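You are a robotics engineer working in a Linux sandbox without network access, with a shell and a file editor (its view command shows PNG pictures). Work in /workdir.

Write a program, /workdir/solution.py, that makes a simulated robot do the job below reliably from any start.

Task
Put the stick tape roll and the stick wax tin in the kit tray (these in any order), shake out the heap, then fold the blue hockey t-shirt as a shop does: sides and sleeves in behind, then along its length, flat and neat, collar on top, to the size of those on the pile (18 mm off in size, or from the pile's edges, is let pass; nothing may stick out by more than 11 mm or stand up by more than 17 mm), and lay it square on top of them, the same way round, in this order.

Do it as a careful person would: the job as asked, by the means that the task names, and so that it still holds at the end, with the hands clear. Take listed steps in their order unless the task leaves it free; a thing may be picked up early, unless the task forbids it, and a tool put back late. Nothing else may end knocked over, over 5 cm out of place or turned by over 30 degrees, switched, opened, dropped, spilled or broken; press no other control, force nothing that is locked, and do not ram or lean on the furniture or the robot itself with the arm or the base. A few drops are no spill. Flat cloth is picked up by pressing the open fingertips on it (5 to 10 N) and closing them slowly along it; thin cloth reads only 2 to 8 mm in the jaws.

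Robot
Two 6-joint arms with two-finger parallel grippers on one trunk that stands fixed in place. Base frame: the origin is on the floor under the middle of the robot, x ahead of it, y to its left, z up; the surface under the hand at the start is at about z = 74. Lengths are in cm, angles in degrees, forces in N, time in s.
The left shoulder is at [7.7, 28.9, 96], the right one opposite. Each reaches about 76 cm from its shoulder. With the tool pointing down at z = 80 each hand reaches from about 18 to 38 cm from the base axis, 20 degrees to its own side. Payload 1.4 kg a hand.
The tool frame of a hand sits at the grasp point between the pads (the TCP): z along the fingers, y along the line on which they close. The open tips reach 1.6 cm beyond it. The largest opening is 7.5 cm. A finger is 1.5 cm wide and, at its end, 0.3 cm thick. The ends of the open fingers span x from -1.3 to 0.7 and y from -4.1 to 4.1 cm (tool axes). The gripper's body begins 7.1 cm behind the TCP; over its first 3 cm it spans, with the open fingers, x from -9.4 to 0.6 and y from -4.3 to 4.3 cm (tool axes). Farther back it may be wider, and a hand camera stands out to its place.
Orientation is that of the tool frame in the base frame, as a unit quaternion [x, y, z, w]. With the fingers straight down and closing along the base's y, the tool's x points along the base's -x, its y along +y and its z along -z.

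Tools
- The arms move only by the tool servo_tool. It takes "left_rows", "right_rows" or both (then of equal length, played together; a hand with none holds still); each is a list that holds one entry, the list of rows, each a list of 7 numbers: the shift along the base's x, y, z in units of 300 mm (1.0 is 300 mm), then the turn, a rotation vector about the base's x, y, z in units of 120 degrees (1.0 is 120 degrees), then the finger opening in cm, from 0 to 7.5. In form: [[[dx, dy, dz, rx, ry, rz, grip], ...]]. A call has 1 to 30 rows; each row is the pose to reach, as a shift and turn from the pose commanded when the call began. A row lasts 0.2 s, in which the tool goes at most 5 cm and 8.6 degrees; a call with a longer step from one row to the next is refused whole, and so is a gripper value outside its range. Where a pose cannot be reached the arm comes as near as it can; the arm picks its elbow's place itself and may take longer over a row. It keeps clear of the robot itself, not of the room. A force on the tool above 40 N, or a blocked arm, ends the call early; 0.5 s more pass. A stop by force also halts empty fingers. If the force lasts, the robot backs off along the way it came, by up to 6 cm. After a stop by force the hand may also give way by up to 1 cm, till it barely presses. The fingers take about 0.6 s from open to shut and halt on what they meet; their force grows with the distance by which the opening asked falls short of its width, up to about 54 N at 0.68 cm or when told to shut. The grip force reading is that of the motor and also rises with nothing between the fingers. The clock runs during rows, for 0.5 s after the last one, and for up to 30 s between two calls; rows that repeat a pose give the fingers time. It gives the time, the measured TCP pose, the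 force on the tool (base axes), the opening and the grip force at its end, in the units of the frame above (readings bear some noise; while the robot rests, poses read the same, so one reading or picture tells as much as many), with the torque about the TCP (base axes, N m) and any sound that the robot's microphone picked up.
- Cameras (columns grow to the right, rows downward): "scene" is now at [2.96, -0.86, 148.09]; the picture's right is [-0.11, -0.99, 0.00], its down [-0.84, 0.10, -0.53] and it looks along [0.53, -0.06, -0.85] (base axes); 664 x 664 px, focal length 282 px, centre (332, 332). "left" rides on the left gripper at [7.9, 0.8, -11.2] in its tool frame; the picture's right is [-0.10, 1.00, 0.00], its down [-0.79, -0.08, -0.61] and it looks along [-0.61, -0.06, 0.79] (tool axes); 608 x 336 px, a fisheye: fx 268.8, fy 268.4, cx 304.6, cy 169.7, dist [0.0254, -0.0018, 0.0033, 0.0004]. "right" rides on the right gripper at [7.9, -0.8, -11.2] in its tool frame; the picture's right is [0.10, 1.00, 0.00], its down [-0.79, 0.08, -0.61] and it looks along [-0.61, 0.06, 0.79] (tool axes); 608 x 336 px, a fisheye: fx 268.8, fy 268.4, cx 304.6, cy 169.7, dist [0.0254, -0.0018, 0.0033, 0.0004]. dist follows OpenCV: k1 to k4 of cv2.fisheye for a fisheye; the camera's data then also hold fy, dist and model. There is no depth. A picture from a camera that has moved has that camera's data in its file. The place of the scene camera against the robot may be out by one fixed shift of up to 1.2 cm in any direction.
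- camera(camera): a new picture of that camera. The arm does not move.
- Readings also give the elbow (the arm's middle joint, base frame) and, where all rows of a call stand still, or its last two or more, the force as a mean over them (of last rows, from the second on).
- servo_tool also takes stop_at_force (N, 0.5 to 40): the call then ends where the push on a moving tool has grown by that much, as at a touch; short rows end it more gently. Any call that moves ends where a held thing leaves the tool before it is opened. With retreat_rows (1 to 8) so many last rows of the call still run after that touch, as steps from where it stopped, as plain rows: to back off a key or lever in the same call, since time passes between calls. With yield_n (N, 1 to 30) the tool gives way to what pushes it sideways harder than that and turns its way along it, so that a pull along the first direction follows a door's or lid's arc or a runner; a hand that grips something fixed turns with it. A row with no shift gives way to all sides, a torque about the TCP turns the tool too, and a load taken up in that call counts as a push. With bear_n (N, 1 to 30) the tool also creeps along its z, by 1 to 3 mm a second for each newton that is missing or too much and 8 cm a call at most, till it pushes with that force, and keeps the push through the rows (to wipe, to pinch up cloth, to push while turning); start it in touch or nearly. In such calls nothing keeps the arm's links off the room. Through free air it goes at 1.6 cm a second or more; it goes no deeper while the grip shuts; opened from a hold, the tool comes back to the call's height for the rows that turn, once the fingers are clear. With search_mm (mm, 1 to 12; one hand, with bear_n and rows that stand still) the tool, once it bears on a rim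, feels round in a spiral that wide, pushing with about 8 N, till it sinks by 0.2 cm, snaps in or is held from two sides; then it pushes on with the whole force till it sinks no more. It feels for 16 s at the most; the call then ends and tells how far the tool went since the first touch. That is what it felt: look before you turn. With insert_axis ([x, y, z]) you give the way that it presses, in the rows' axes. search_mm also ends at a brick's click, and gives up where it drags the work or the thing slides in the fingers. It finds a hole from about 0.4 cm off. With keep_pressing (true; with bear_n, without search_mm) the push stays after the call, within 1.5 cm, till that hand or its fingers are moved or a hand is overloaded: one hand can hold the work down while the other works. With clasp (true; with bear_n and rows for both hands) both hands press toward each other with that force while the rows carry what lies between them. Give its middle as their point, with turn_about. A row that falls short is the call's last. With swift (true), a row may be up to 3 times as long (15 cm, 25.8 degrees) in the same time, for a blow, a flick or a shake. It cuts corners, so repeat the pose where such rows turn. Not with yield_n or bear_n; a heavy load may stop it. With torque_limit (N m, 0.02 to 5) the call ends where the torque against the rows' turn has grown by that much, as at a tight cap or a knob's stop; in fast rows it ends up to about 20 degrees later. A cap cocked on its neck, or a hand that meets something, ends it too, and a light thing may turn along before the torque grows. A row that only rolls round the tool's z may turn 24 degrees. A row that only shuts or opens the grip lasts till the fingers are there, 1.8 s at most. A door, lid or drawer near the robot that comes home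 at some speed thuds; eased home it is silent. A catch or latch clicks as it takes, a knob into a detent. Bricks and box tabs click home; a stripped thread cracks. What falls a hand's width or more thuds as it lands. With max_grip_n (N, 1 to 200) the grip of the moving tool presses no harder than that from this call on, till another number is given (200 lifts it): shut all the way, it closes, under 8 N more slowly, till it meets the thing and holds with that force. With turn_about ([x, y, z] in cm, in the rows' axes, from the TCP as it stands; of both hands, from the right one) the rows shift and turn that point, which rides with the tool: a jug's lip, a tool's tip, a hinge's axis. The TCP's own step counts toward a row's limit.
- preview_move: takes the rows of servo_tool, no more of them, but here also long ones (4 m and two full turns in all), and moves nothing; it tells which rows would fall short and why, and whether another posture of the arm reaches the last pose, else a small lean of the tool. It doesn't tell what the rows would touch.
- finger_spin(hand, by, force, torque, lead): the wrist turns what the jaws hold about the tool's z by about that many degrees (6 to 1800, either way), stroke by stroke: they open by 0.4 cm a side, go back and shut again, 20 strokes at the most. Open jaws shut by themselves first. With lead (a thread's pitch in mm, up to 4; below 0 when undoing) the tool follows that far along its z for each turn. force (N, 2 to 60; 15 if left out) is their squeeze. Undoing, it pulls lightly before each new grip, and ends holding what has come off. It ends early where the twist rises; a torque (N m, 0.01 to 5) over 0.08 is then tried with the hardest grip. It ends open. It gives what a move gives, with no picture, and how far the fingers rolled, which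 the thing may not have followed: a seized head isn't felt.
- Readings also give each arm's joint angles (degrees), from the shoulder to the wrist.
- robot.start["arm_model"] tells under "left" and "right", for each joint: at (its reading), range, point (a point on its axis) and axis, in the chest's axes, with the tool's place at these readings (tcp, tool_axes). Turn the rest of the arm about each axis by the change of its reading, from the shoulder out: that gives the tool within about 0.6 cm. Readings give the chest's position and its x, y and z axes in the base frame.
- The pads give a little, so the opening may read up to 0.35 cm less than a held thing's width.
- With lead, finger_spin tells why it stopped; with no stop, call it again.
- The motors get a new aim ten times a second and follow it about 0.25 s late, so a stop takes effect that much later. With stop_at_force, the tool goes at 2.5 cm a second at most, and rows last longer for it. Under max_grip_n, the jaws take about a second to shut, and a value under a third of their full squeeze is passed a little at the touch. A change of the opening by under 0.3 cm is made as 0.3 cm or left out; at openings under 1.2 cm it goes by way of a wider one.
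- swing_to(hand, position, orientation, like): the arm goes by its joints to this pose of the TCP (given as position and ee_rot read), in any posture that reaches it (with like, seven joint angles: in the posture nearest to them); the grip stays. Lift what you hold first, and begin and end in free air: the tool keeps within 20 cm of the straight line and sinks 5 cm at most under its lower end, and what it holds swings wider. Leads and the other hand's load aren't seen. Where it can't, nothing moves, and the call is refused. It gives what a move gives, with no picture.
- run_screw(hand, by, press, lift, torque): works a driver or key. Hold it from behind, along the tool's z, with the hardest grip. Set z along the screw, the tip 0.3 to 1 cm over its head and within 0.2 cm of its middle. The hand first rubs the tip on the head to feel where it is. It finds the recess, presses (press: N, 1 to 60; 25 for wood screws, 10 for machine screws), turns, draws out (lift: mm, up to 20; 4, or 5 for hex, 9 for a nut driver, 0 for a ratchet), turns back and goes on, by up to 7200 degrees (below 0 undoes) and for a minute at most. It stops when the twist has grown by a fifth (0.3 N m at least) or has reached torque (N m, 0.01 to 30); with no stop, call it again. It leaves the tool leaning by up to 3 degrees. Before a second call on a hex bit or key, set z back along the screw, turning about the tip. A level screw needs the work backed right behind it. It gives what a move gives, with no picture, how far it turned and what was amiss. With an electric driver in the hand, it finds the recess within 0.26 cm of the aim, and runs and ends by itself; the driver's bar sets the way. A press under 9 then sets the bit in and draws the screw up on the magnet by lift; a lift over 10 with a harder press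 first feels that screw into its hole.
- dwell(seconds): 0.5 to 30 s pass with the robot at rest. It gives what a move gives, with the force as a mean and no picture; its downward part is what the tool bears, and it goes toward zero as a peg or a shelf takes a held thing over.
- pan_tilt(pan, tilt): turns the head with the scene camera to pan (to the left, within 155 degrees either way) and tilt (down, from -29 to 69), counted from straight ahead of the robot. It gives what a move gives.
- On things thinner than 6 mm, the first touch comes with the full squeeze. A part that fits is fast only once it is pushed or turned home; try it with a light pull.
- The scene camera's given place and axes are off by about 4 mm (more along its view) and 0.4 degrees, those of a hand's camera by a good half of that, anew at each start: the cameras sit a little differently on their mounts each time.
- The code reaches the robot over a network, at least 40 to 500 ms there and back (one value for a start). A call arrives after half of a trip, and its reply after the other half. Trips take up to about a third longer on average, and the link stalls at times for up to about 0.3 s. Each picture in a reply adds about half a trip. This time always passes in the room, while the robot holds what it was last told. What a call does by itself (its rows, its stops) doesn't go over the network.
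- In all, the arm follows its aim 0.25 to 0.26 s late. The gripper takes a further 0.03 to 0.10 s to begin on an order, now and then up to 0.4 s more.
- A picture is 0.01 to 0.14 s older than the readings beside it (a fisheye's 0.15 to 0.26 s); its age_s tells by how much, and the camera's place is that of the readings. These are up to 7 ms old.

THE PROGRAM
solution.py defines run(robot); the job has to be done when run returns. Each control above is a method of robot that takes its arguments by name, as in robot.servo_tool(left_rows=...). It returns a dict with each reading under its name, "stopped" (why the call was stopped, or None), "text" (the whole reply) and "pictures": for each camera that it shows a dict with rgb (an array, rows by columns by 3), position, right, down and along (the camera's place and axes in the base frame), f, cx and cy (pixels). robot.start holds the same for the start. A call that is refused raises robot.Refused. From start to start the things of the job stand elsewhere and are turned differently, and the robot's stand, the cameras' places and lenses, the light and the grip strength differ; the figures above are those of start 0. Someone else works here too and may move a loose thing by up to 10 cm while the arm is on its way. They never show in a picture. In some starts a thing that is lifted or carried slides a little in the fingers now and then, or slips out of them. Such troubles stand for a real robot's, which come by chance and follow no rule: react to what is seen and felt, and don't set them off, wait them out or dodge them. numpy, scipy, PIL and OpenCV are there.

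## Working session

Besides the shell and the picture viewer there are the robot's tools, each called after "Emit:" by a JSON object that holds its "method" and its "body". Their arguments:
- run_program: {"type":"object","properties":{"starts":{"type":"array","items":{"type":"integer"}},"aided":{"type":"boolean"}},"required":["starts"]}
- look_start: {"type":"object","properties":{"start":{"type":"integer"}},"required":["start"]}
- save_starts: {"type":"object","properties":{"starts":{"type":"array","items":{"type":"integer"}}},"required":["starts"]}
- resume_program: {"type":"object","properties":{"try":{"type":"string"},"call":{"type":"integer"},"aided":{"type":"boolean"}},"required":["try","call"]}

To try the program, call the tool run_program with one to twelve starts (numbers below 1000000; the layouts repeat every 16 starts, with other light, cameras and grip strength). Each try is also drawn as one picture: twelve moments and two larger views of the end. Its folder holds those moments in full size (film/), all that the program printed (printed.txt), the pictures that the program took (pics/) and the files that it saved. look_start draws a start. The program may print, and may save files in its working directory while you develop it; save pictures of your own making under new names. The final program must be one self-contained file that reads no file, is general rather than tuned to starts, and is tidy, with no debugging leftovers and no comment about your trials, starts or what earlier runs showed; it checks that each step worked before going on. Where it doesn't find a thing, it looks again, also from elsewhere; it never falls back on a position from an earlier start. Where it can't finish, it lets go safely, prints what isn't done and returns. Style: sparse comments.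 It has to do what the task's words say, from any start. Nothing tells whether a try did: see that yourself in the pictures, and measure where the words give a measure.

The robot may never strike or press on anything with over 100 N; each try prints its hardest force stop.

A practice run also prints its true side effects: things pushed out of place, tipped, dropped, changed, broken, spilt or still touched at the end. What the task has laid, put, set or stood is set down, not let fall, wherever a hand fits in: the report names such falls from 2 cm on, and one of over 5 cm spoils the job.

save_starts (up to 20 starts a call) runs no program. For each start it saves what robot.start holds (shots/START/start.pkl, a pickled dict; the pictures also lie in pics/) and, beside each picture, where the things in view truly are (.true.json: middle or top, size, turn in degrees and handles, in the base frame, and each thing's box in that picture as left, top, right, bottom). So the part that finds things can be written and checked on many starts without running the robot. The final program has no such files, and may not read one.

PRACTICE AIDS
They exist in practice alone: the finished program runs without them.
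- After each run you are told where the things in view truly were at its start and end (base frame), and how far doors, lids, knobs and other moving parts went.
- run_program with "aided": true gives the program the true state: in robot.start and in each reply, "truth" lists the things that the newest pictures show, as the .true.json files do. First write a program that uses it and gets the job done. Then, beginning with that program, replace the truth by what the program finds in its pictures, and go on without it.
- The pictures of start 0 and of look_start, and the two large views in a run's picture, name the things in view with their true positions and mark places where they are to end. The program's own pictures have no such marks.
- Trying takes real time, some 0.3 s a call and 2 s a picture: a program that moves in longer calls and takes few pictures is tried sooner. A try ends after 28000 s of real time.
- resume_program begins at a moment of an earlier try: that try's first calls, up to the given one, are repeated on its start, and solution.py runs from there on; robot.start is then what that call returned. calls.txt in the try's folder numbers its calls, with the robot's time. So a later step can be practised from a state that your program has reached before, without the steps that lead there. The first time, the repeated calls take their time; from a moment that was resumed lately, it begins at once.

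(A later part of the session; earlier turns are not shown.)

```bash
cd /workdir; ls; ls dev runs; wc -l dev/*.py; cat dev/mk.sh; cat dev/lib.py
```

```text
dev
pics
runs
shots
solution.py
start0
v
dev:
all.py
e1.py
e2.py
e3.py
e4.py
e5.py
lib.py
mk.sh
mock.py
show.py
things.py
util.py
vis.py

runs:
002_start1
003_start1
004_start0
004_start1
004_start2
004_start3
004_start4
004_start5
004_start6
004_start7
005_start10
005_start11
005_start12
005_start13
005_start14
005_start15
005_start8
005_start9
006_start2
006_start3
006_start4
006_start9
007_start1
007_start11
007_start15
007_start2
007_start4
007_start9
   15 dev/all.py
   32 dev/e1.py
    6 dev/e2.py
   30 dev/e3.py
   46 dev/e4.py
  188 dev/e5.py
  357 dev/lib.py
   47 dev/mock.py
   19 dev/show.py
  135 dev/things.py
   18 dev/util.py
  194 dev/vis.py
 1087 total
#!/bin/bash
cd /workdir; cat dev/lib.py dev/vis.py "$@" > solution.py; python3 -c "import ast;ast.parse(open('solution.py').read())"
import math
import time
import numpy as np
import cv2
from scipy.spatial.transform import Rotation as Rot

SIDE = {'left': 1, 'right': -1}
TABLE = 74.0
DOWN = np.diag([-1.0, 1.0, -1.0])
LIMITS = np.array([[-148, 173], [-88, 118], [2, 175], [-88, 88], [2, 178], [-118, 118]], float)


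def unit(v):
    v = np.asarray(v, float)
    return v / max(np.linalg.norm(v), 1e-9)


def rot(axis, deg):
    return Rot.from_rotvec(unit(axis) * math.radians(deg)).as_matrix()


def heading(v):
    return math.degrees(math.atan2(v[1], v[0]))


def dirv(deg):
    return np.array([math.cos(math.radians(deg)), math.sin(math.radians(deg))])


def wrap(a, period=360.0):
    return (a + period / 2) % period - period / 2


def xyz(p, z):
    return np.array([p[0], p[1], z], float)


def tool(yaw, pitch=0.0, roll=0.0):
    """Fingers down, facing yaw; pitch leans the tips forward, roll leans them to the left."""
    return rot([0, 0, 1], yaw) @ rot([0, 1, 0], -pitch) @ rot([1, 0, 0], roll) @ DOWN


def base_of(hand):
    return np.array([6.0, 30.0 * SIDE[hand]])


def ik(hand, p, R):
    w6 = np.asarray(p, float) - 4.4 * R[:, 0] - 16.7 * R[:, 2]
    v = w6[:2] - base_of(hand)
    phi = math.atan2(v[1], v[0])
    u = np.array([math.cos(phi), math.sin(phi), 0.0])
    n = np.array([-u[1], u[0], 0.0])
    z = R[:, 2]
    side = float(np.clip(z @ n, -1, 1))
    d = unit(z - side * n)
    pitch = math.degrees(math.atan2(d @ u, d[2])) % 360
    if pitch > 300:
        pitch -= 360
    w5 = w6 - 7.35 * d
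    r, h = (w5[:2] - base_of(hand)) @ u[:2] - 2.0, w5[2] - 96.0
    dist = math.hypot(r, h)
    c = (dist ** 2 - 26.4 ** 2 - 25.22 ** 2) / (2 * 26.4 * 25.22)
    bend = math.acos(np.clip(c, -1, 1))
    q2 = math.degrees(math.atan2(r, h) - math.atan2(25.22 * math.sin(bend), 26.4 + 25.22 * math.cos(bend)))
    q4 = math.degrees(bend) + 13.76
    x0 = np.cross(n, d)
    roll = math.degrees(math.atan2(np.cross(x0, R[:, 0]) @ z, x0 @ R[:, 0]))
    q = np.array([math.degrees(phi), q2, q4, pitch - q2 - q4, 90 + math.degrees(math.asin(side)), roll])
    return q, 51.62 - dist


def margin(hand, p, R):
    """Room left to the nearest joint limit, in degrees (a centimetre of stretch counts as four)."""
    q, slack = ik(hand, p, R)
    return min(4 * slack, 110 - abs(q[0]), float(np.min(np.minimum(q - LIMITS[:, 0], LIMITS[:, 1] - q)[1:])))


def project(pic, P):
    d = np.asarray(P, float) - pic['position']
    x, y, z = d @ pic['right'], d @ pic['down'], d @ pic['along']
    if pic.get('model') == 'fisheye':
        r = np.maximum(np.hypot(x, y), 1e-9)
        t = np.arctan2(r, z)
        k = pic['dist']
        td = t * (1 + k[0] * t ** 2 + k[1] * t ** 4 + k[2] * t ** 6 + k[3] * t ** 8)
        return np.stack([pic['cx'] + pic['f'] * td * x / r, pic['cy'] + pic['fy'] * td * y / r], -1)
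    z = np.maximum(z, 1e-3)
    return np.stack([pic['cx'] + pic['f'] * x / z, pic['cy'] + pic['f'] * y / z], -1)


def rays(pic, uv):
    uv = np.asarray(uv, float)
    x = (uv[..., 0] - pic['cx']) / pic['f']
    y = (uv[..., 1] - pic['cy']) / pic.get('fy', pic['f'])
    z = np.ones_like(x)
    if pic.get('model') == 'fisheye':
        td = np.maximum(np.hypot(x, y), 1e-9)
        t, k = td.copy(), pic['dist']
        for _ in range(8):
            t = td / (1 + k[0] * t ** 2 + k[1] * t ** 4 + k[2] * t ** 6 + k[3] * t ** 8)
        x, y, z = x / td * np.sin(t), y / td * np.sin(t), np.cos(t)
    d = x[..., None] * pic['right'] + y[..., None] * pic['down'] + z[..., None] * pic['along']
    return d / np.linalg.norm(d, axis=-1, keepdims=True)


def on_plane(pic, uv, z):
    d = rays(pic, uv)
    return pic['position'] + d * ((z - pic['position'][2]) / d[..., 2])[..., None]


def plan_view(pic, z=TABLE, box=(10, 100, -105, 55), res=0.2):
    xs = np.arange(box[1], box[0], -res)
    ys = np.arange(box[3], box[2], -res)
    P = np.stack(np.broadcast_arrays(xs[:, None], ys[None, :], np.float64(z)), -1)
    uv = project(pic, P).astype(np.float32) - 0.5
    return cv2.remap(pic['rgb'], uv[..., 0], uv[..., 1], cv2.INTER_CUBIC)


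def fk(hand, q):
    u = xyz(dirv(q[0]), 0)
    n = np.array([-u[1], u[0], 0.0])
    up = np.array([0, 0, 1.0])

    def along(a):
        return math.sin(math.radians(a)) * u + math.cos(math.radians(a)) * up
    d = along(q[1] + q[2] + q[3])
    w6 = xyz(base_of(hand), 96) + 2 * u + 26.4 * along(q[1]) + 25.22 * along(q[1] + q[2] - 13.76) + 7.35 * d
    s = math.radians(q[4] - 90)
    z = math.cos(s) * d + math.sin(s) * n
    x = rot(z, q[5]) @ np.cross(n, d)
    return w6 + 16.7 * z + 4.4 * x, np.stack([x, np.cross(z, x), z], 1)


def leaned(hand, p, R, need=3.0):
    """R, leaned away from the arm's base by as little as it takes to reach p."""
    v = unit(np.asarray(p)[:2] - base_of(hand))
    best = (-1e9, R)
    for a in range(0, 100, 2):
        R2 = rot([v[1], -v[0], 0], a) @ R
        m = margin(hand, p, R2)
        if m >= need:
            return R2
        best = max(best, (m, R2), key=lambda b: b[0])
    return best[1]


def pinch_pose(hand, p, facing, z=TABLE, slack=40):
    """The most upright tool with both fingertips level at p, closing across the line of facing."""
    best = None
    for off in sorted(range(-slack, slack + 1, 5), key=abs):
        for f in (facing + off, facing + off + 180):
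            for pitch in (0, 5, 10, 15, 20, 25, 30, 34, 38):
                cost = abs(off) + 0.6 * pitch + 0.1 * abs(wrap(f - heading(np.asarray(p)[:2] - base_of(hand))))
                if best and cost >= best[0]:
                    break
                R = tool(f, pitch)
                if min(margin(hand, xyz(p, z + h), R) for h in (0.5, 4)) >= 3:
                    best = (cost, wrap(f), pitch)
                    break
    return best


def turn_between(Ra, Rb):
    return Rot.from_matrix(Rb @ Ra.T).as_rotvec()


def blend(a, b, t):
    return (a[0] + (b[0] - a[0]) * t, Rot.from_rotvec(turn_between(a[1], b[1]) * t).as_matrix() @ a[1],
            a[2] + (b[2] - a[2]) * t)


def steps_needed(a, b, step=4.8, turn=8.3):
    return max(1, math.ceil(np.linalg.norm(b[0] - a[0]) / step),
               math.ceil(np.degrees(np.linalg.norm(turn_between(a[1], b[1]))) / turn))


class Arms:
    def __init__(self, robot):
        self.robot = robot
        self.last = robot.start
        self.cmd = {h: self.pose(h) for h in SIDE}
        self.grip = {h: (0.0 if self.last[h + '_grasp_force'] > 5 else min(7.5, round(self.last[h + '_width'], 1))) for h in SIDE}
        self.unsure = {h: True for h in SIDE}
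        self.white = {}

    def pose(self, hand):
        return np.array(self.last[hand + '_position'], float), Rot.from_quat(self.last[hand + '_ee_rot']).as_matrix()

    def pos(self, hand):
        return self.pose(hand)[0]

    def width(self, hand):
        return self.last[hand + '_width']

    def now(self, hand):
        return (*self.cmd[hand], self.grip[hand])

    def play(self, rows, **kw):
        """rows: hand -> list of (position, rotation, opening), all in the base frame."""
        n = max(len(r) for r in rows.values())
        rows = {h: [self.now(h)] + r + [r[-1]] * (n - len(r)) for h, r in rows.items()}
        k = 3 if kw.get('swift') else 1
        fine = {h: [] for h in rows}
        for i in range(n):
            m = max(steps_needed(r[i], r[i + 1], 4.8 * k, 8.3 * k) for r in rows.values())
            for h, r in rows.items():
                fine[h] += [blend(r[i], r[i + 1], (j + 1) / m) for j in range(m)]
        for i in range(0, len(fine[h]), 30):
            args = {}
            for h, r in fine.items():
                p0, R0 = self.cmd[h]
                args[h + '_rows'] = [[[*map(float, (p - p0) / 30), *map(float, np.degrees(turn_between(R0, R)) / 120),
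                                       float(np.clip(g, 0, 7.5))] for p, R, g in r[i:i + 30]]]
            self.last = self.robot.servo_tool(**args, **kw)
            short = [k for k in self.last if 'out of reach' in k]
            cut = bool(short or self.last['stopped'])
            if cut:
                log('   !', self.last['stopped'], [(k, self.last[k]) for k in short])
            for h, r in fine.items():
                p, R, self.grip[h] = r[i:i + 30][-1]
                self.cmd[h] = (np.array(p, float), R)
                if cut:
                    self.cmd[h], self.unsure[h] = self.pose(h), True
                elif 'bear_n' in kw:
                    self.cmd[h], self.unsure[h] = (self.pos(h), R), True
                elif self.unsure[h] and i + 30 >= len(r) and p[2] > TABLE + 4:
                    self.cmd[h], self.unsure[h] = self.pose(h), False
            if cut:
                return False
        return True

    def line(self, hand, p=None, R=None, grip=None, n=1, step=4.5, start=None):
        a = start or self.now(hand)
        b = (a[0] if p is None else np.asarray(p, float), a[1] if R is None else R, a[2] if grip is None else grip)
        n = max(n, steps_needed(a, b, step))
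        return [(*blend(a, b, (i + 1) / n)[:2], b[2]) for i in range(n)]

    def move(self, hand, p=None, R=None, grip=None, n=1, step=4.5, **kw):
        return self.play({hand: self.line(hand, p, R, grip, n, step)}, **kw)

    def arc(self, hand, p, R, grip=None, start=None, floor=None):
        """Rows that swing round the arm's base, by way of its joint angles."""
        p0, R0, g0 = start or self.now(hand)
        g = g0 if grip is None else grip
        qa, qb = ik(hand, p0, R0)[0], ik(hand, p, R)[0]
        ea, eb = p0 - fk(hand, qa)[0], p - fk(hand, qb)[0]
        way = [(p0, R0, g)]
        for t in np.arange(1, 61) / 60:
            pp, RR = fk(hand, qa + (qb - qa) * t)
            pp = pp + ea * (1 - t) + eb * t
            pp[2] = max(pp[2], min(p0[2], p[2]))
            way.append((pp, RR, g))
        way[-1] = (np.asarray(p, float), R, g)
        rows, prev = [], way[0]
        for a, b in zip(way[1:], way[2:]):
            if steps_needed(prev, b) > 1:
                rows.append(a)
                prev = a
        return [(pp, leaned(hand, pp, RR, 1.0), gg) for pp, RR, gg in rows] + [way[-1]]

    def travel_rows(self, hand, p, R, grip=None, clear=TABLE + 14):
        """Up, across at a safe height, and down to the pose."""
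        rows = [self.now(hand)]
        p0, R0, g0 = rows[0]
        grip = g0 if grip is None else grip
        if p0[2] < clear - 1:
            rows += self.line(hand, xyz(p0, clear), leaned(hand, xyz(p0, clear), R0))
        over = xyz(p, max(p[2], clear))
        rows += self.arc(hand, over, leaned(hand, over, R) if p[2] < clear else R, grip, start=rows[-1])
        if p[2] < clear:
            rows += self.line(hand, p, R, start=rows[-1], step=3.5)
        return rows[1:]

    def travel(self, goals, clear=TABLE + 14):
        return self.play({h: self.travel_rows(h, *g, clear=clear) for h, g in goals.items()})

    def park_pose(self, hand):
        a = 80 * SIDE[hand]
        return xyz(base_of(hand) + 28 * dirv(a), 96), tool(a)

    def park(self, *hands):
        return self.travel({h: self.park_pose(h) for h in hands or SIDE})

    def picture(self, name):
        r = self.robot.camera(camera=name)
        self.truth = r.get('truth')
        return r['pictures'][name]

    def scene(self):
        return View(self.picture('scene'))

    def close_up(self, hand):
        self.last = self.robot.dwell(seconds=0.5)
        view = View(self.picture(hand), self.pose(hand), self.width(hand), self.white.get(hand))
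        self.white[hand] = view.white
        return view



LOG = open('log.txt', 'a') if __name__ != 'lib' else None
T0 = time.time()


def log(*a):
    with np.printoptions(precision=2, suppress=True):
        print(*a, file=LOG, flush=True)


def state(A, hand, tag=''):
    r = A.last
    log(f"{tag:8s} t={r['clock']:.1f} real={time.time() - T0:.0f}", hand, 'pos', r[hand + '_position'], 'cmd', A.cmd[hand][0], 'F', r[hand + '_ft_force'], 'w', r[hand + '_width'], 'gf', r[hand + '_grasp_force'], r['stopped'] or '')


def shirt_truth(A):
    return [t for t in A.truth if 'blue' in t['name']][0]


def pinch(A, spec, opening=3.5, force=6, z=TABLE, look=True):
    """spec: hand -> (point, R)"""
    if look:
        A.travel({h: (xyz(p, z + 4.5) - 1.6 * R[:, 2], R, opening) for h, (p, R) in spec.items()}, clear=z + 12)
        for h in spec:
            A.close_up(h)
        A.play({h: A.line(h, xyz(p, z + 0.7) - 1.6 * R[:, 2] + A.cmd[h][0] - A.pos(h), R, n=2) for h, (p, R) in spec.items()})
    else:
        A.travel({h: (xyz(p, z + 0.7) - 1.6 * R[:, 2], R, opening) for h, (p, R) in spec.items()}, clear=z + 12)
    for h in spec: state(A, h, 'near')
    A.play({h: [A.now(h)] * 5 for h in spec}, bear_n=force)
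    for h in spec: state(A, h, 'bear')
    gs = list(np.arange(opening - 0.8, 1.25, -0.8)) + [0, 0]
    A.play({h: [(*A.cmd[h], g) for i, g in enumerate(gs)] for h in spec}, bear_n=force)
    for h in spec: state(A, h, 'closed')


def fold_rows(A, hand, q, height, R1, n=12, rise=1.2, zq=None):
    """The fingertips go over in an arch to q."""
    p0, R0 = A.cmd[hand]
    t0 = p0 + 1.6 * R0[:, 2]
    t1 = xyz(q, (t0[2] if zq is None else zq) + rise)
    rows = []
    for t in np.arange(1, n + 1) / n:
        tip = t0 + (t1 - t0) * (0.5 * t + 0.5 * (1 - math.cos(math.pi * t)) / 2)
        tip[2] += height * math.sin(math.pi * t)
        R = Rot.from_rotvec(turn_between(R0, R1) * t).as_matrix() @ R0
        R = leaned(hand, tip - 1.6 * R[:, 2], R)
        rows.append((tip - 1.6 * R[:, 2], R, A.grip[hand]))
    return rows


def release(A, hands, opening=2.5, away=(0, 0, 0)):
    A.play({h: [(*A.cmd[h], opening)] for h in hands})
    rows = {}
    for h in hands:
        p, R = A.cmd[h]
        p = p + [0, 0, 7] + np.array(away)
        rows[h] = A.line(h, p, leaned(h, p, R), n=3)
    A.play(rows)
```

```bash
cd /workdir; cat dev/vis.py; cat dev/things.py
```

```text
# ---------------------------------------------------------------- seeing

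RES = 0.25
BOX = (8.0, 100.0, -110.0, 60.0)
GRID = np.stack(np.broadcast_arrays(np.arange(BOX[1], BOX[0], -RES)[:, None], np.arange(BOX[3], BOX[2], -RES)[None, :]), -1)


def to_cell(p):
    p = np.asarray(p, float)
    return np.stack([(BOX[3] - p[..., 1]) / RES, (BOX[1] - p[..., 0]) / RES], -1)


def to_base(c):
    c = np.asarray(c, float)
    return np.stack([BOX[1] - c[..., 1] * RES, BOX[3] - c[..., 0] * RES], -1)


def lift(P, z):
    P = np.asarray(P, float)
    return np.concatenate([P[..., :2], np.broadcast_to(np.asarray(z, float), P.shape[:-1])[..., None]], -1)


def sample(img, uv, border=0):
    uv = np.asarray(uv, np.float32)
    flat = uv.ndim == 2
    uv = uv[None] if flat else uv
    out = cv2.remap(img, uv[..., 0].copy(), uv[..., 1].copy(), cv2.INTER_LINEAR, borderValue=border)
    return out[0] if flat else out


def disc(r):
    n = 2 * int(round(r)) + 1
    return cv2.getStructuringElement(cv2.MORPH_ELLIPSE, (n, n))


def blobs(mask):
    n, lab, st, _ = cv2.connectedComponentsWithStats(mask.astype(np.uint8))
    return [lab == i for i in sorted(range(1, n), key=lambda i: -st[i, 4])[:12]]


def filled(mask):
    cs, _ = cv2.findContours(mask.astype(np.uint8), cv2.RETR_EXTERNAL, cv2.CHAIN_APPROX_NONE)
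    return cv2.drawContours(np.zeros(mask.shape, np.uint8), cs, -1, 1, -1) > 0


def outline(mask):
    cs, _ = cv2.findContours(mask.astype(np.uint8), cv2.RETR_EXTERNAL, cv2.CHAIN_APPROX_NONE)
    return max(cs, key=len)[:, 0].astype(float)


class View:
    """A picture, its colours taken relative to the table's and sorted into the things of the job."""

    def __init__(self, pic, hand=None, opening=None, white=None):
        self.pic = pic
        img = cv2.GaussianBlur(pic['rgb'].astype(np.float32), (0, 0), 0.7)
        self.free = np.ones(img.shape[:2], bool)
        if hand:
            self.free = ~self.own_fingers(hand, opening)
        top = sample(img * self.free[..., None], self.pixel(lift(GRID[60:280:4, ::4], TABLE))).reshape(-1, 3)
        pale = top[(top.min(1) > 0.62 * top.max(1)) & (top.max(1) > 70)]
        if len(pale) > 60:
            white = np.median(pale[pale.sum(1) >= np.percentile(pale.sum(1), 40)], axis=0)
        self.white = white if white is not None else np.full(3, 180.0)
        self.norm = img / self.white.astype(np.float32)
        r, g, b = np.moveaxis(self.norm, -1, 0)
        hi, lo = self.norm.max(-1), self.norm.min(-1)
        self.masks = {
            'blue': (b > 1.5 * r + 0.02) & (b > 1.27 * g),
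            'teal': (g > 1.35 * r + 0.04) & (b < 1.25 * g) & (b > 0.7 * g),
            'yellow': (b < 0.55 * g) & (g > 0.62 * r) & (r > 0.45),
            'red': (r > 1.7 * g + 0.03) & (r > 1.7 * b),
            'dark': (hi < 0.45) & (b < 1.35 * r + 0.02) & (r < 1.7 * g + 0.03),
            'pale': (lo > 0.55) & (lo > 0.78 * hi)}
        self.masks = {k: m & self.free for k, m in self.masks.items()}

    def pixel(self, P):
        return project(self.pic, P) - 0.5

    def point(self, uv, z):
        return on_plane(self.pic, np.asarray(uv, float) + 0.5, z)

    def own_fingers(self, hand, opening):
        p, R = hand
        out = np.zeros(self.pic['rgb'].shape[:2], np.uint8)
        for s in (-1, 1):
            y = opening / 2
            pts = [(x, s * (y + t), z) for z, xs, ts in ((1.7, (-1.4, 0.6), (-0.25, 0.5)), (-4.5, (-5.5, 0.7), (-0.3, 2.2)),
                                                          (-7.1, (-7.0, 0.7), (-0.3, 2.2))) for x in xs for t in ts]
            cv2.fillConvexPoly(out, cv2.convexHull(self.pixel(p + np.array(pts) @ R.T).astype(np.int32)), 1)
        body = [(x, y, z) for x, z in ((-9.4, -6.8), (0.8, -6.8), (0.8, -12.0)) for y in np.linspace(-5, 5, 7)]
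        cv2.fillConvexPoly(out, cv2.convexHull(self.pixel(p + np.array(body) @ R.T).astype(np.int32)), 1)
        v, u = np.indices(out.shape)
        return (out > 0) | (np.hypot(u - self.pic['cx'], v - self.pic['cy']) > 1.08 * self.pic['f'])

    def plan(self, name, z=TABLE):
        img = self.free if name == 'free' else self.masks[name]
        return sample(img.astype(np.float32), self.pixel(lift(GRID, z))) > 0.5

    def fit_solid(self, inside, shape, start, spread):
        """Moves a convex solid, shape(params) -> corners, till its silhouette covers the inside pixels best."""
        gain = inside.astype(np.float32) - (self.masks['pale'] & ~inside)

        def score(q):
            hull = cv2.convexHull(self.pixel(shape(q)).astype(np.float32))[:, 0]
            lo = np.clip(np.floor(hull.min(0)).astype(int) - 1, 0, gain.shape[::-1])
            hi = np.clip(np.ceil(hull.max(0)).astype(int) + 2, 0, gain.shape[::-1])
            if min(hi - lo) < 2:
                return -1e9
            m = np.zeros((hi - lo)[::-1] * 3, np.uint8)
            cv2.fillConvexPoly(m, np.round(((hull - lo) * 3 + 1) * 16).astype(np.int32), 255, shift=4)
            m = cv2.resize(m, None, fx=1 / 3, fy=1 / 3, interpolation=cv2.INTER_AREA)
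            return float((m * gain[lo[1]:hi[1], lo[0]:hi[0]]).sum()) / 255

        return climb(score, start, spread)


def climb(score, start, spread, levels=5):
    q, step = np.array(start, float), np.array(spread, float)
    best = score(q)
    for _ in range(levels):
        for _ in range(12):
            before = best
            for i in range(len(q)):
                for s in (1, -1):
                    t = q.copy()
                    t[i] += s * step[i]
                    v = score(t)
                    if v > best:
                        q, best = t, v
            if best == before:
                break
        step /= 2
    return q, best


def box_corners(q, size, z0, z1):
    u, v = dirv(q[2]) * size[0] / 2, dirv(q[2] + 90) * size[1] / 2
    return np.array([xyz(q[:2] + a * u + b * v, z) for a in (-1, 1) for b in (-1, 1) for z in (z0, z1)])


ROUND = {'tape roll': ('dark', 5.7), 'wax tin': ('teal', 5.0)}
ROUND_TOP = TABLE + 2.5
TRAY = (18.0, 13.0, 3.5)
RING = np.array([dirv(a) for a in range(0, 360, 15)])


def find_round(view, name, near=None, within=14.0, edge=BOX[0]):
    colour, size = ROUND[name]
    mask = view.plan(colour, ROUND_TOP - 0.6) & (GRID[..., 0] > edge + 0.5)
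    if near is not None:
        mask &= np.linalg.norm(GRID - near, axis=-1) < within + size / 2
    mask = filled(cv2.morphologyEx(mask.astype(np.uint8), cv2.MORPH_CLOSE, disc(3)))
    found = []
    for m in blobs(cv2.morphologyEx(mask.astype(np.uint8), cv2.MORPH_OPEN, disc(3))):
        pts = GRID[m]
        ratio = m.sum() * RES ** 2 / (math.pi * size ** 2 / 4)
        if 0.4 < ratio < 2.0 and np.linalg.norm(pts - pts.mean(0), axis=1).max() < 0.9 * size:
            found.append((abs(math.log(ratio / 1.15)), tuple(pts.mean(0))))
    if not found:
        return None
    c = np.array(min(found)[1])
    if colour == 'teal':
        heights, inside = (ROUND_TOP - 0.8, ROUND_TOP), view.masks[colour]
    else:
        heights, inside = (TABLE, ROUND_TOP), view.masks[colour]
    inside = filled(cv2.morphologyEx(inside.astype(np.uint8), cv2.MORPH_CLOSE, disc(1)))
    q, _ = view.fit_solid(inside, lambda q: np.concatenate([lift(q + RING * size / 2, z) for z in heights]), c, (0.5, 0.5))
    return q


def find_tray(view, near=None, edge=BOX[0]):
    """x, y and the heading of the long side."""
    mask = view.plan('yellow', TABLE + 2) & (GRID[..., 0] > edge)
    mask &= GRID[..., 1] < 45 if near is None else np.linalg.norm(GRID - near[:2], axis=-1) < 24
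    parts = [m for m in blobs(mask) if m.sum() * RES ** 2 > 4]
    if sum(m.sum() for m in parts) * RES ** 2 < 50:
        return None
    c = GRID[parts[0]].mean(0)
    c = np.concatenate([GRID[m] for m in parts if np.linalg.norm(GRID[m].mean(0) - c) < 16]).mean(0)
    starts = [(*c, a) for a in range(0, 180, 30)] if near is None else [near, (*c, near[2])]
    fits = [view.fit_solid(view.masks['yellow'], lambda q: box_corners(q, TRAY, TABLE, TABLE + TRAY[2]), s, (1.5, 1.5, 8))
            for s in starts]
    return max(fits, key=lambda f: f[1])[0]


def find_edge(view):
    """x of the table's front edge."""
    top = (view.plan('pale') | view.plan('blue'))[:, (GRID[0, :, 1] < 20) & (GRID[0, :, 1] > -35)].mean(1)
    xs = GRID[:, 0, 0]
    gone = (top < 0.3) & (xs < 40)
    return float(xs[np.argmax(gone)]) + 1.0


# ---------------------------------------------------------------- tape roll and wax tin

GRASP_Z = TABLE + 2.1


def in_tray(p, tray):
    d = p - tray[:2]
    return abs(d @ dirv(tray[2])) < TRAY[0] / 2 - 1 and abs(d @ dirv(tray[2] + 90)) < TRAY[1] / 2 - 1


def tray_point(tray, slot):
    return tray[:2] + slot[0] * dirv(tray[2]) + slot[1] * dirv(tray[2] + 90)


def choose_slot(tray, hand, taken):
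    """A place in the tray, in its own axes, that leaves room for the other thing."""
    slots = [np.array([a, b]) for a in np.arange(-5, 5.1, 0.5) for b in np.arange(-2.2, 2.3, 1.1)]

    def cost(s):
        far = np.linalg.norm(tray_point(tray, s) - base_of(hand))
        return 0.4 * max(far - 61, 0) ** 2 + abs(s[1]) + 1.5 * max(abs(s[0]) - 4, 0)

    def crowding(s, t):
        return 2.0 * max(8.0 - np.linalg.norm(s - t), 0) ** 2

    if taken is None:
        pair = min(((s, t) for s in slots for t in slots), key=lambda st: cost(st[0]) + cost(st[1]) + crowding(*st))
        return max(pair, key=lambda s: np.linalg.norm(tray_point(tray, s) - base_of(hand)))
    d = taken - tray[:2]
    other = np.array([d @ dirv(tray[2]), d @ dirv(tray[2] + 90)])
    return min(slots, key=lambda s: cost(s) + crowding(s, other))


def holding_point(p, R, z):
    return xyz(p - 0.6 * R[:2, 2] + 0.3 * R[:2, 0], z)


def plan_carry(hand, p, target, obstacles):
    """Tool orientations for taking a round thing at p and for setting it down, still level, at target."""
    room = cv2.distanceTransform((~obstacles).astype(np.uint8), cv2.DIST_L2, 3) * RES
    best = None
    for pitch in range(0, 46, 5):
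        for tip in (0, 5, 10, 15):
            put = tool(heading(target - base_of(hand)), pitch + tip)
            if pitch + tip > 50 or min(margin(hand, holding_point(target, put, GRASP_Z + h), put) for h in (0.5, 5)) < 3:
                continue
            for off in range(-75, 76, 15):
                take = tool(heading(p - base_of(hand)) + off, pitch)
                at = holding_point(p, take, GRASP_Z)
                if min(margin(hand, at + [0, 0, h], take) for h in (0, 6)) < 3 or ik(hand, at, take)[0][2] > 140:
                    continue
                spots = [p + s * 4.2 * take[:2, 1] for s in (-1, 1)]
                cost = 0.1 * pitch + 0.6 * tip + 0.03 * abs(off) + 4 * np.maximum(2.0 - sample(room, to_cell(spots), 9), 0).sum()
                if pitch > 25:
                    cost += 0.15 * (pitch - 25) * max(4.0 - sample(room, to_cell([(at + take @ [7.9, 0, -11.2])[:2]]), 9)[0], 0)
                if best is None or cost < best[0]:
                    best = (cost, take, put)
            break
    return best


def stow(A, name, view, tray, p, taken):
    size = ROUND[name][1]
    obstacles = view.plan('blue') | view.plan('yellow', TABLE + 2) | view.plan('teal', ROUND_TOP) | (
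        view.plan('dark', ROUND_TOP - 1) & (GRID[..., 0] > A.edge))
    obstacles &= np.linalg.norm(GRID - p, axis=-1) > size / 2 + 1.2
    options = []
    for hand in SIDE:
        slot = choose_slot(tray, hand, taken)
        plan = plan_carry(hand, p, tray_point(tray, slot), obstacles)
        if plan:
            options.append((*plan, hand, slot))
    if not options:
        return
    _, take, put, hand, slot = min(options, key=lambda o: o[0])
    log(name, hand, p, slot, 'take', take[:, 2], 'put', put[:, 2])
    A.travel({hand: (holding_point(p, take, GRASP_Z + 5.5), take, 7.5)})
    for _ in range(4):
        seen = find_round(A.close_up(hand), name, p, edge=A.edge - 1)
        if seen is None or np.linalg.norm(seen - p) > 3.5:
            return A.park(hand)
        aim = holding_point(seen, take, GRASP_Z)
        miss = aim[:2] - A.pos(hand)[:2]
        log('  seen', seen, 'miss', miss)
        p, over = seen, A.cmd[hand][0] + xyz(miss, 0)
        if np.linalg.norm(miss) < 1.0:
            break
        A.move(hand, over, n=2)
    low = over + [0, 0, GRASP_Z - A.pos(hand)[2]]
    A.play({hand: A.line(hand, over) + A.line(hand, low, n=4, start=(over, take, 7.5))})
    A.move(hand, grip=0, max_grip_n=20)
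    state(A, hand, 'gripped')
    level = A.pos(hand)[2]
    held = abs(A.width(hand) - size) < 0.8
    if not held:
        A.move(hand, grip=7.5, max_grip_n=200)
    A.move(hand, low + [0, 0, 7], leaned(hand, low + [0, 0, 7], take), n=3)
    if held:
        over = holding_point(tray_point(tray, slot), put, level + 7)
        A.travel({hand: (over, leaned(hand, over, put), 0)}, clear=GRASP_Z + 8)
        seen = find_tray(A.close_up(hand), tray, A.edge)
        log('  tray', tray, seen)
        if seen is not None and np.linalg.norm(seen[:2] - tray[:2]) < 14:
            tray = seen
        if abs(A.width(hand) - size) < 1.0:
            drift = A.cmd[hand][0] - A.pos(hand)
            low = holding_point(tray_point(tray, slot), put, level + 0.6 + 2.5 * max(take[2, 2] - put[2, 2], put[2, 2] - take[2, 2])) + drift
            over = xyz(low, level + 5.5)
            put = leaned(hand, over, put, 1.0)
            A.play({hand: A.line(hand, over, put, n=2) + A.line(hand, low, n=5, start=(over, put, 0))})
            state(A, hand, 'put')
        A.move(hand, grip=min(size + 1.0, 7.5), max_grip_n=200)
        over = A.cmd[hand][0] + [0, 0, 8] - 2 * xyz(put[:, 2], 0)
        A.move(hand, over, leaned(hand, over, put), n=4)
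    A.park(hand)


def stow_both(A):
    for _ in range(9):
        view = A.scene()
        tray = find_tray(view, edge=A.edge)
        found = {name: find_round(view, name, edge=A.edge) for name in ROUND}
        log('things', tray, found)
        if tray is None:
            continue
        inside = {name: p for name, p in found.items() if p is not None and in_tray(p, tray)}
        if len(inside) == len(ROUND):
            return True
        for name, p in found.items():
            if p is not None and name not in inside:
                stow(A, name, view, tray, p, next(iter(inside.values()), None))
                break
    return False
```

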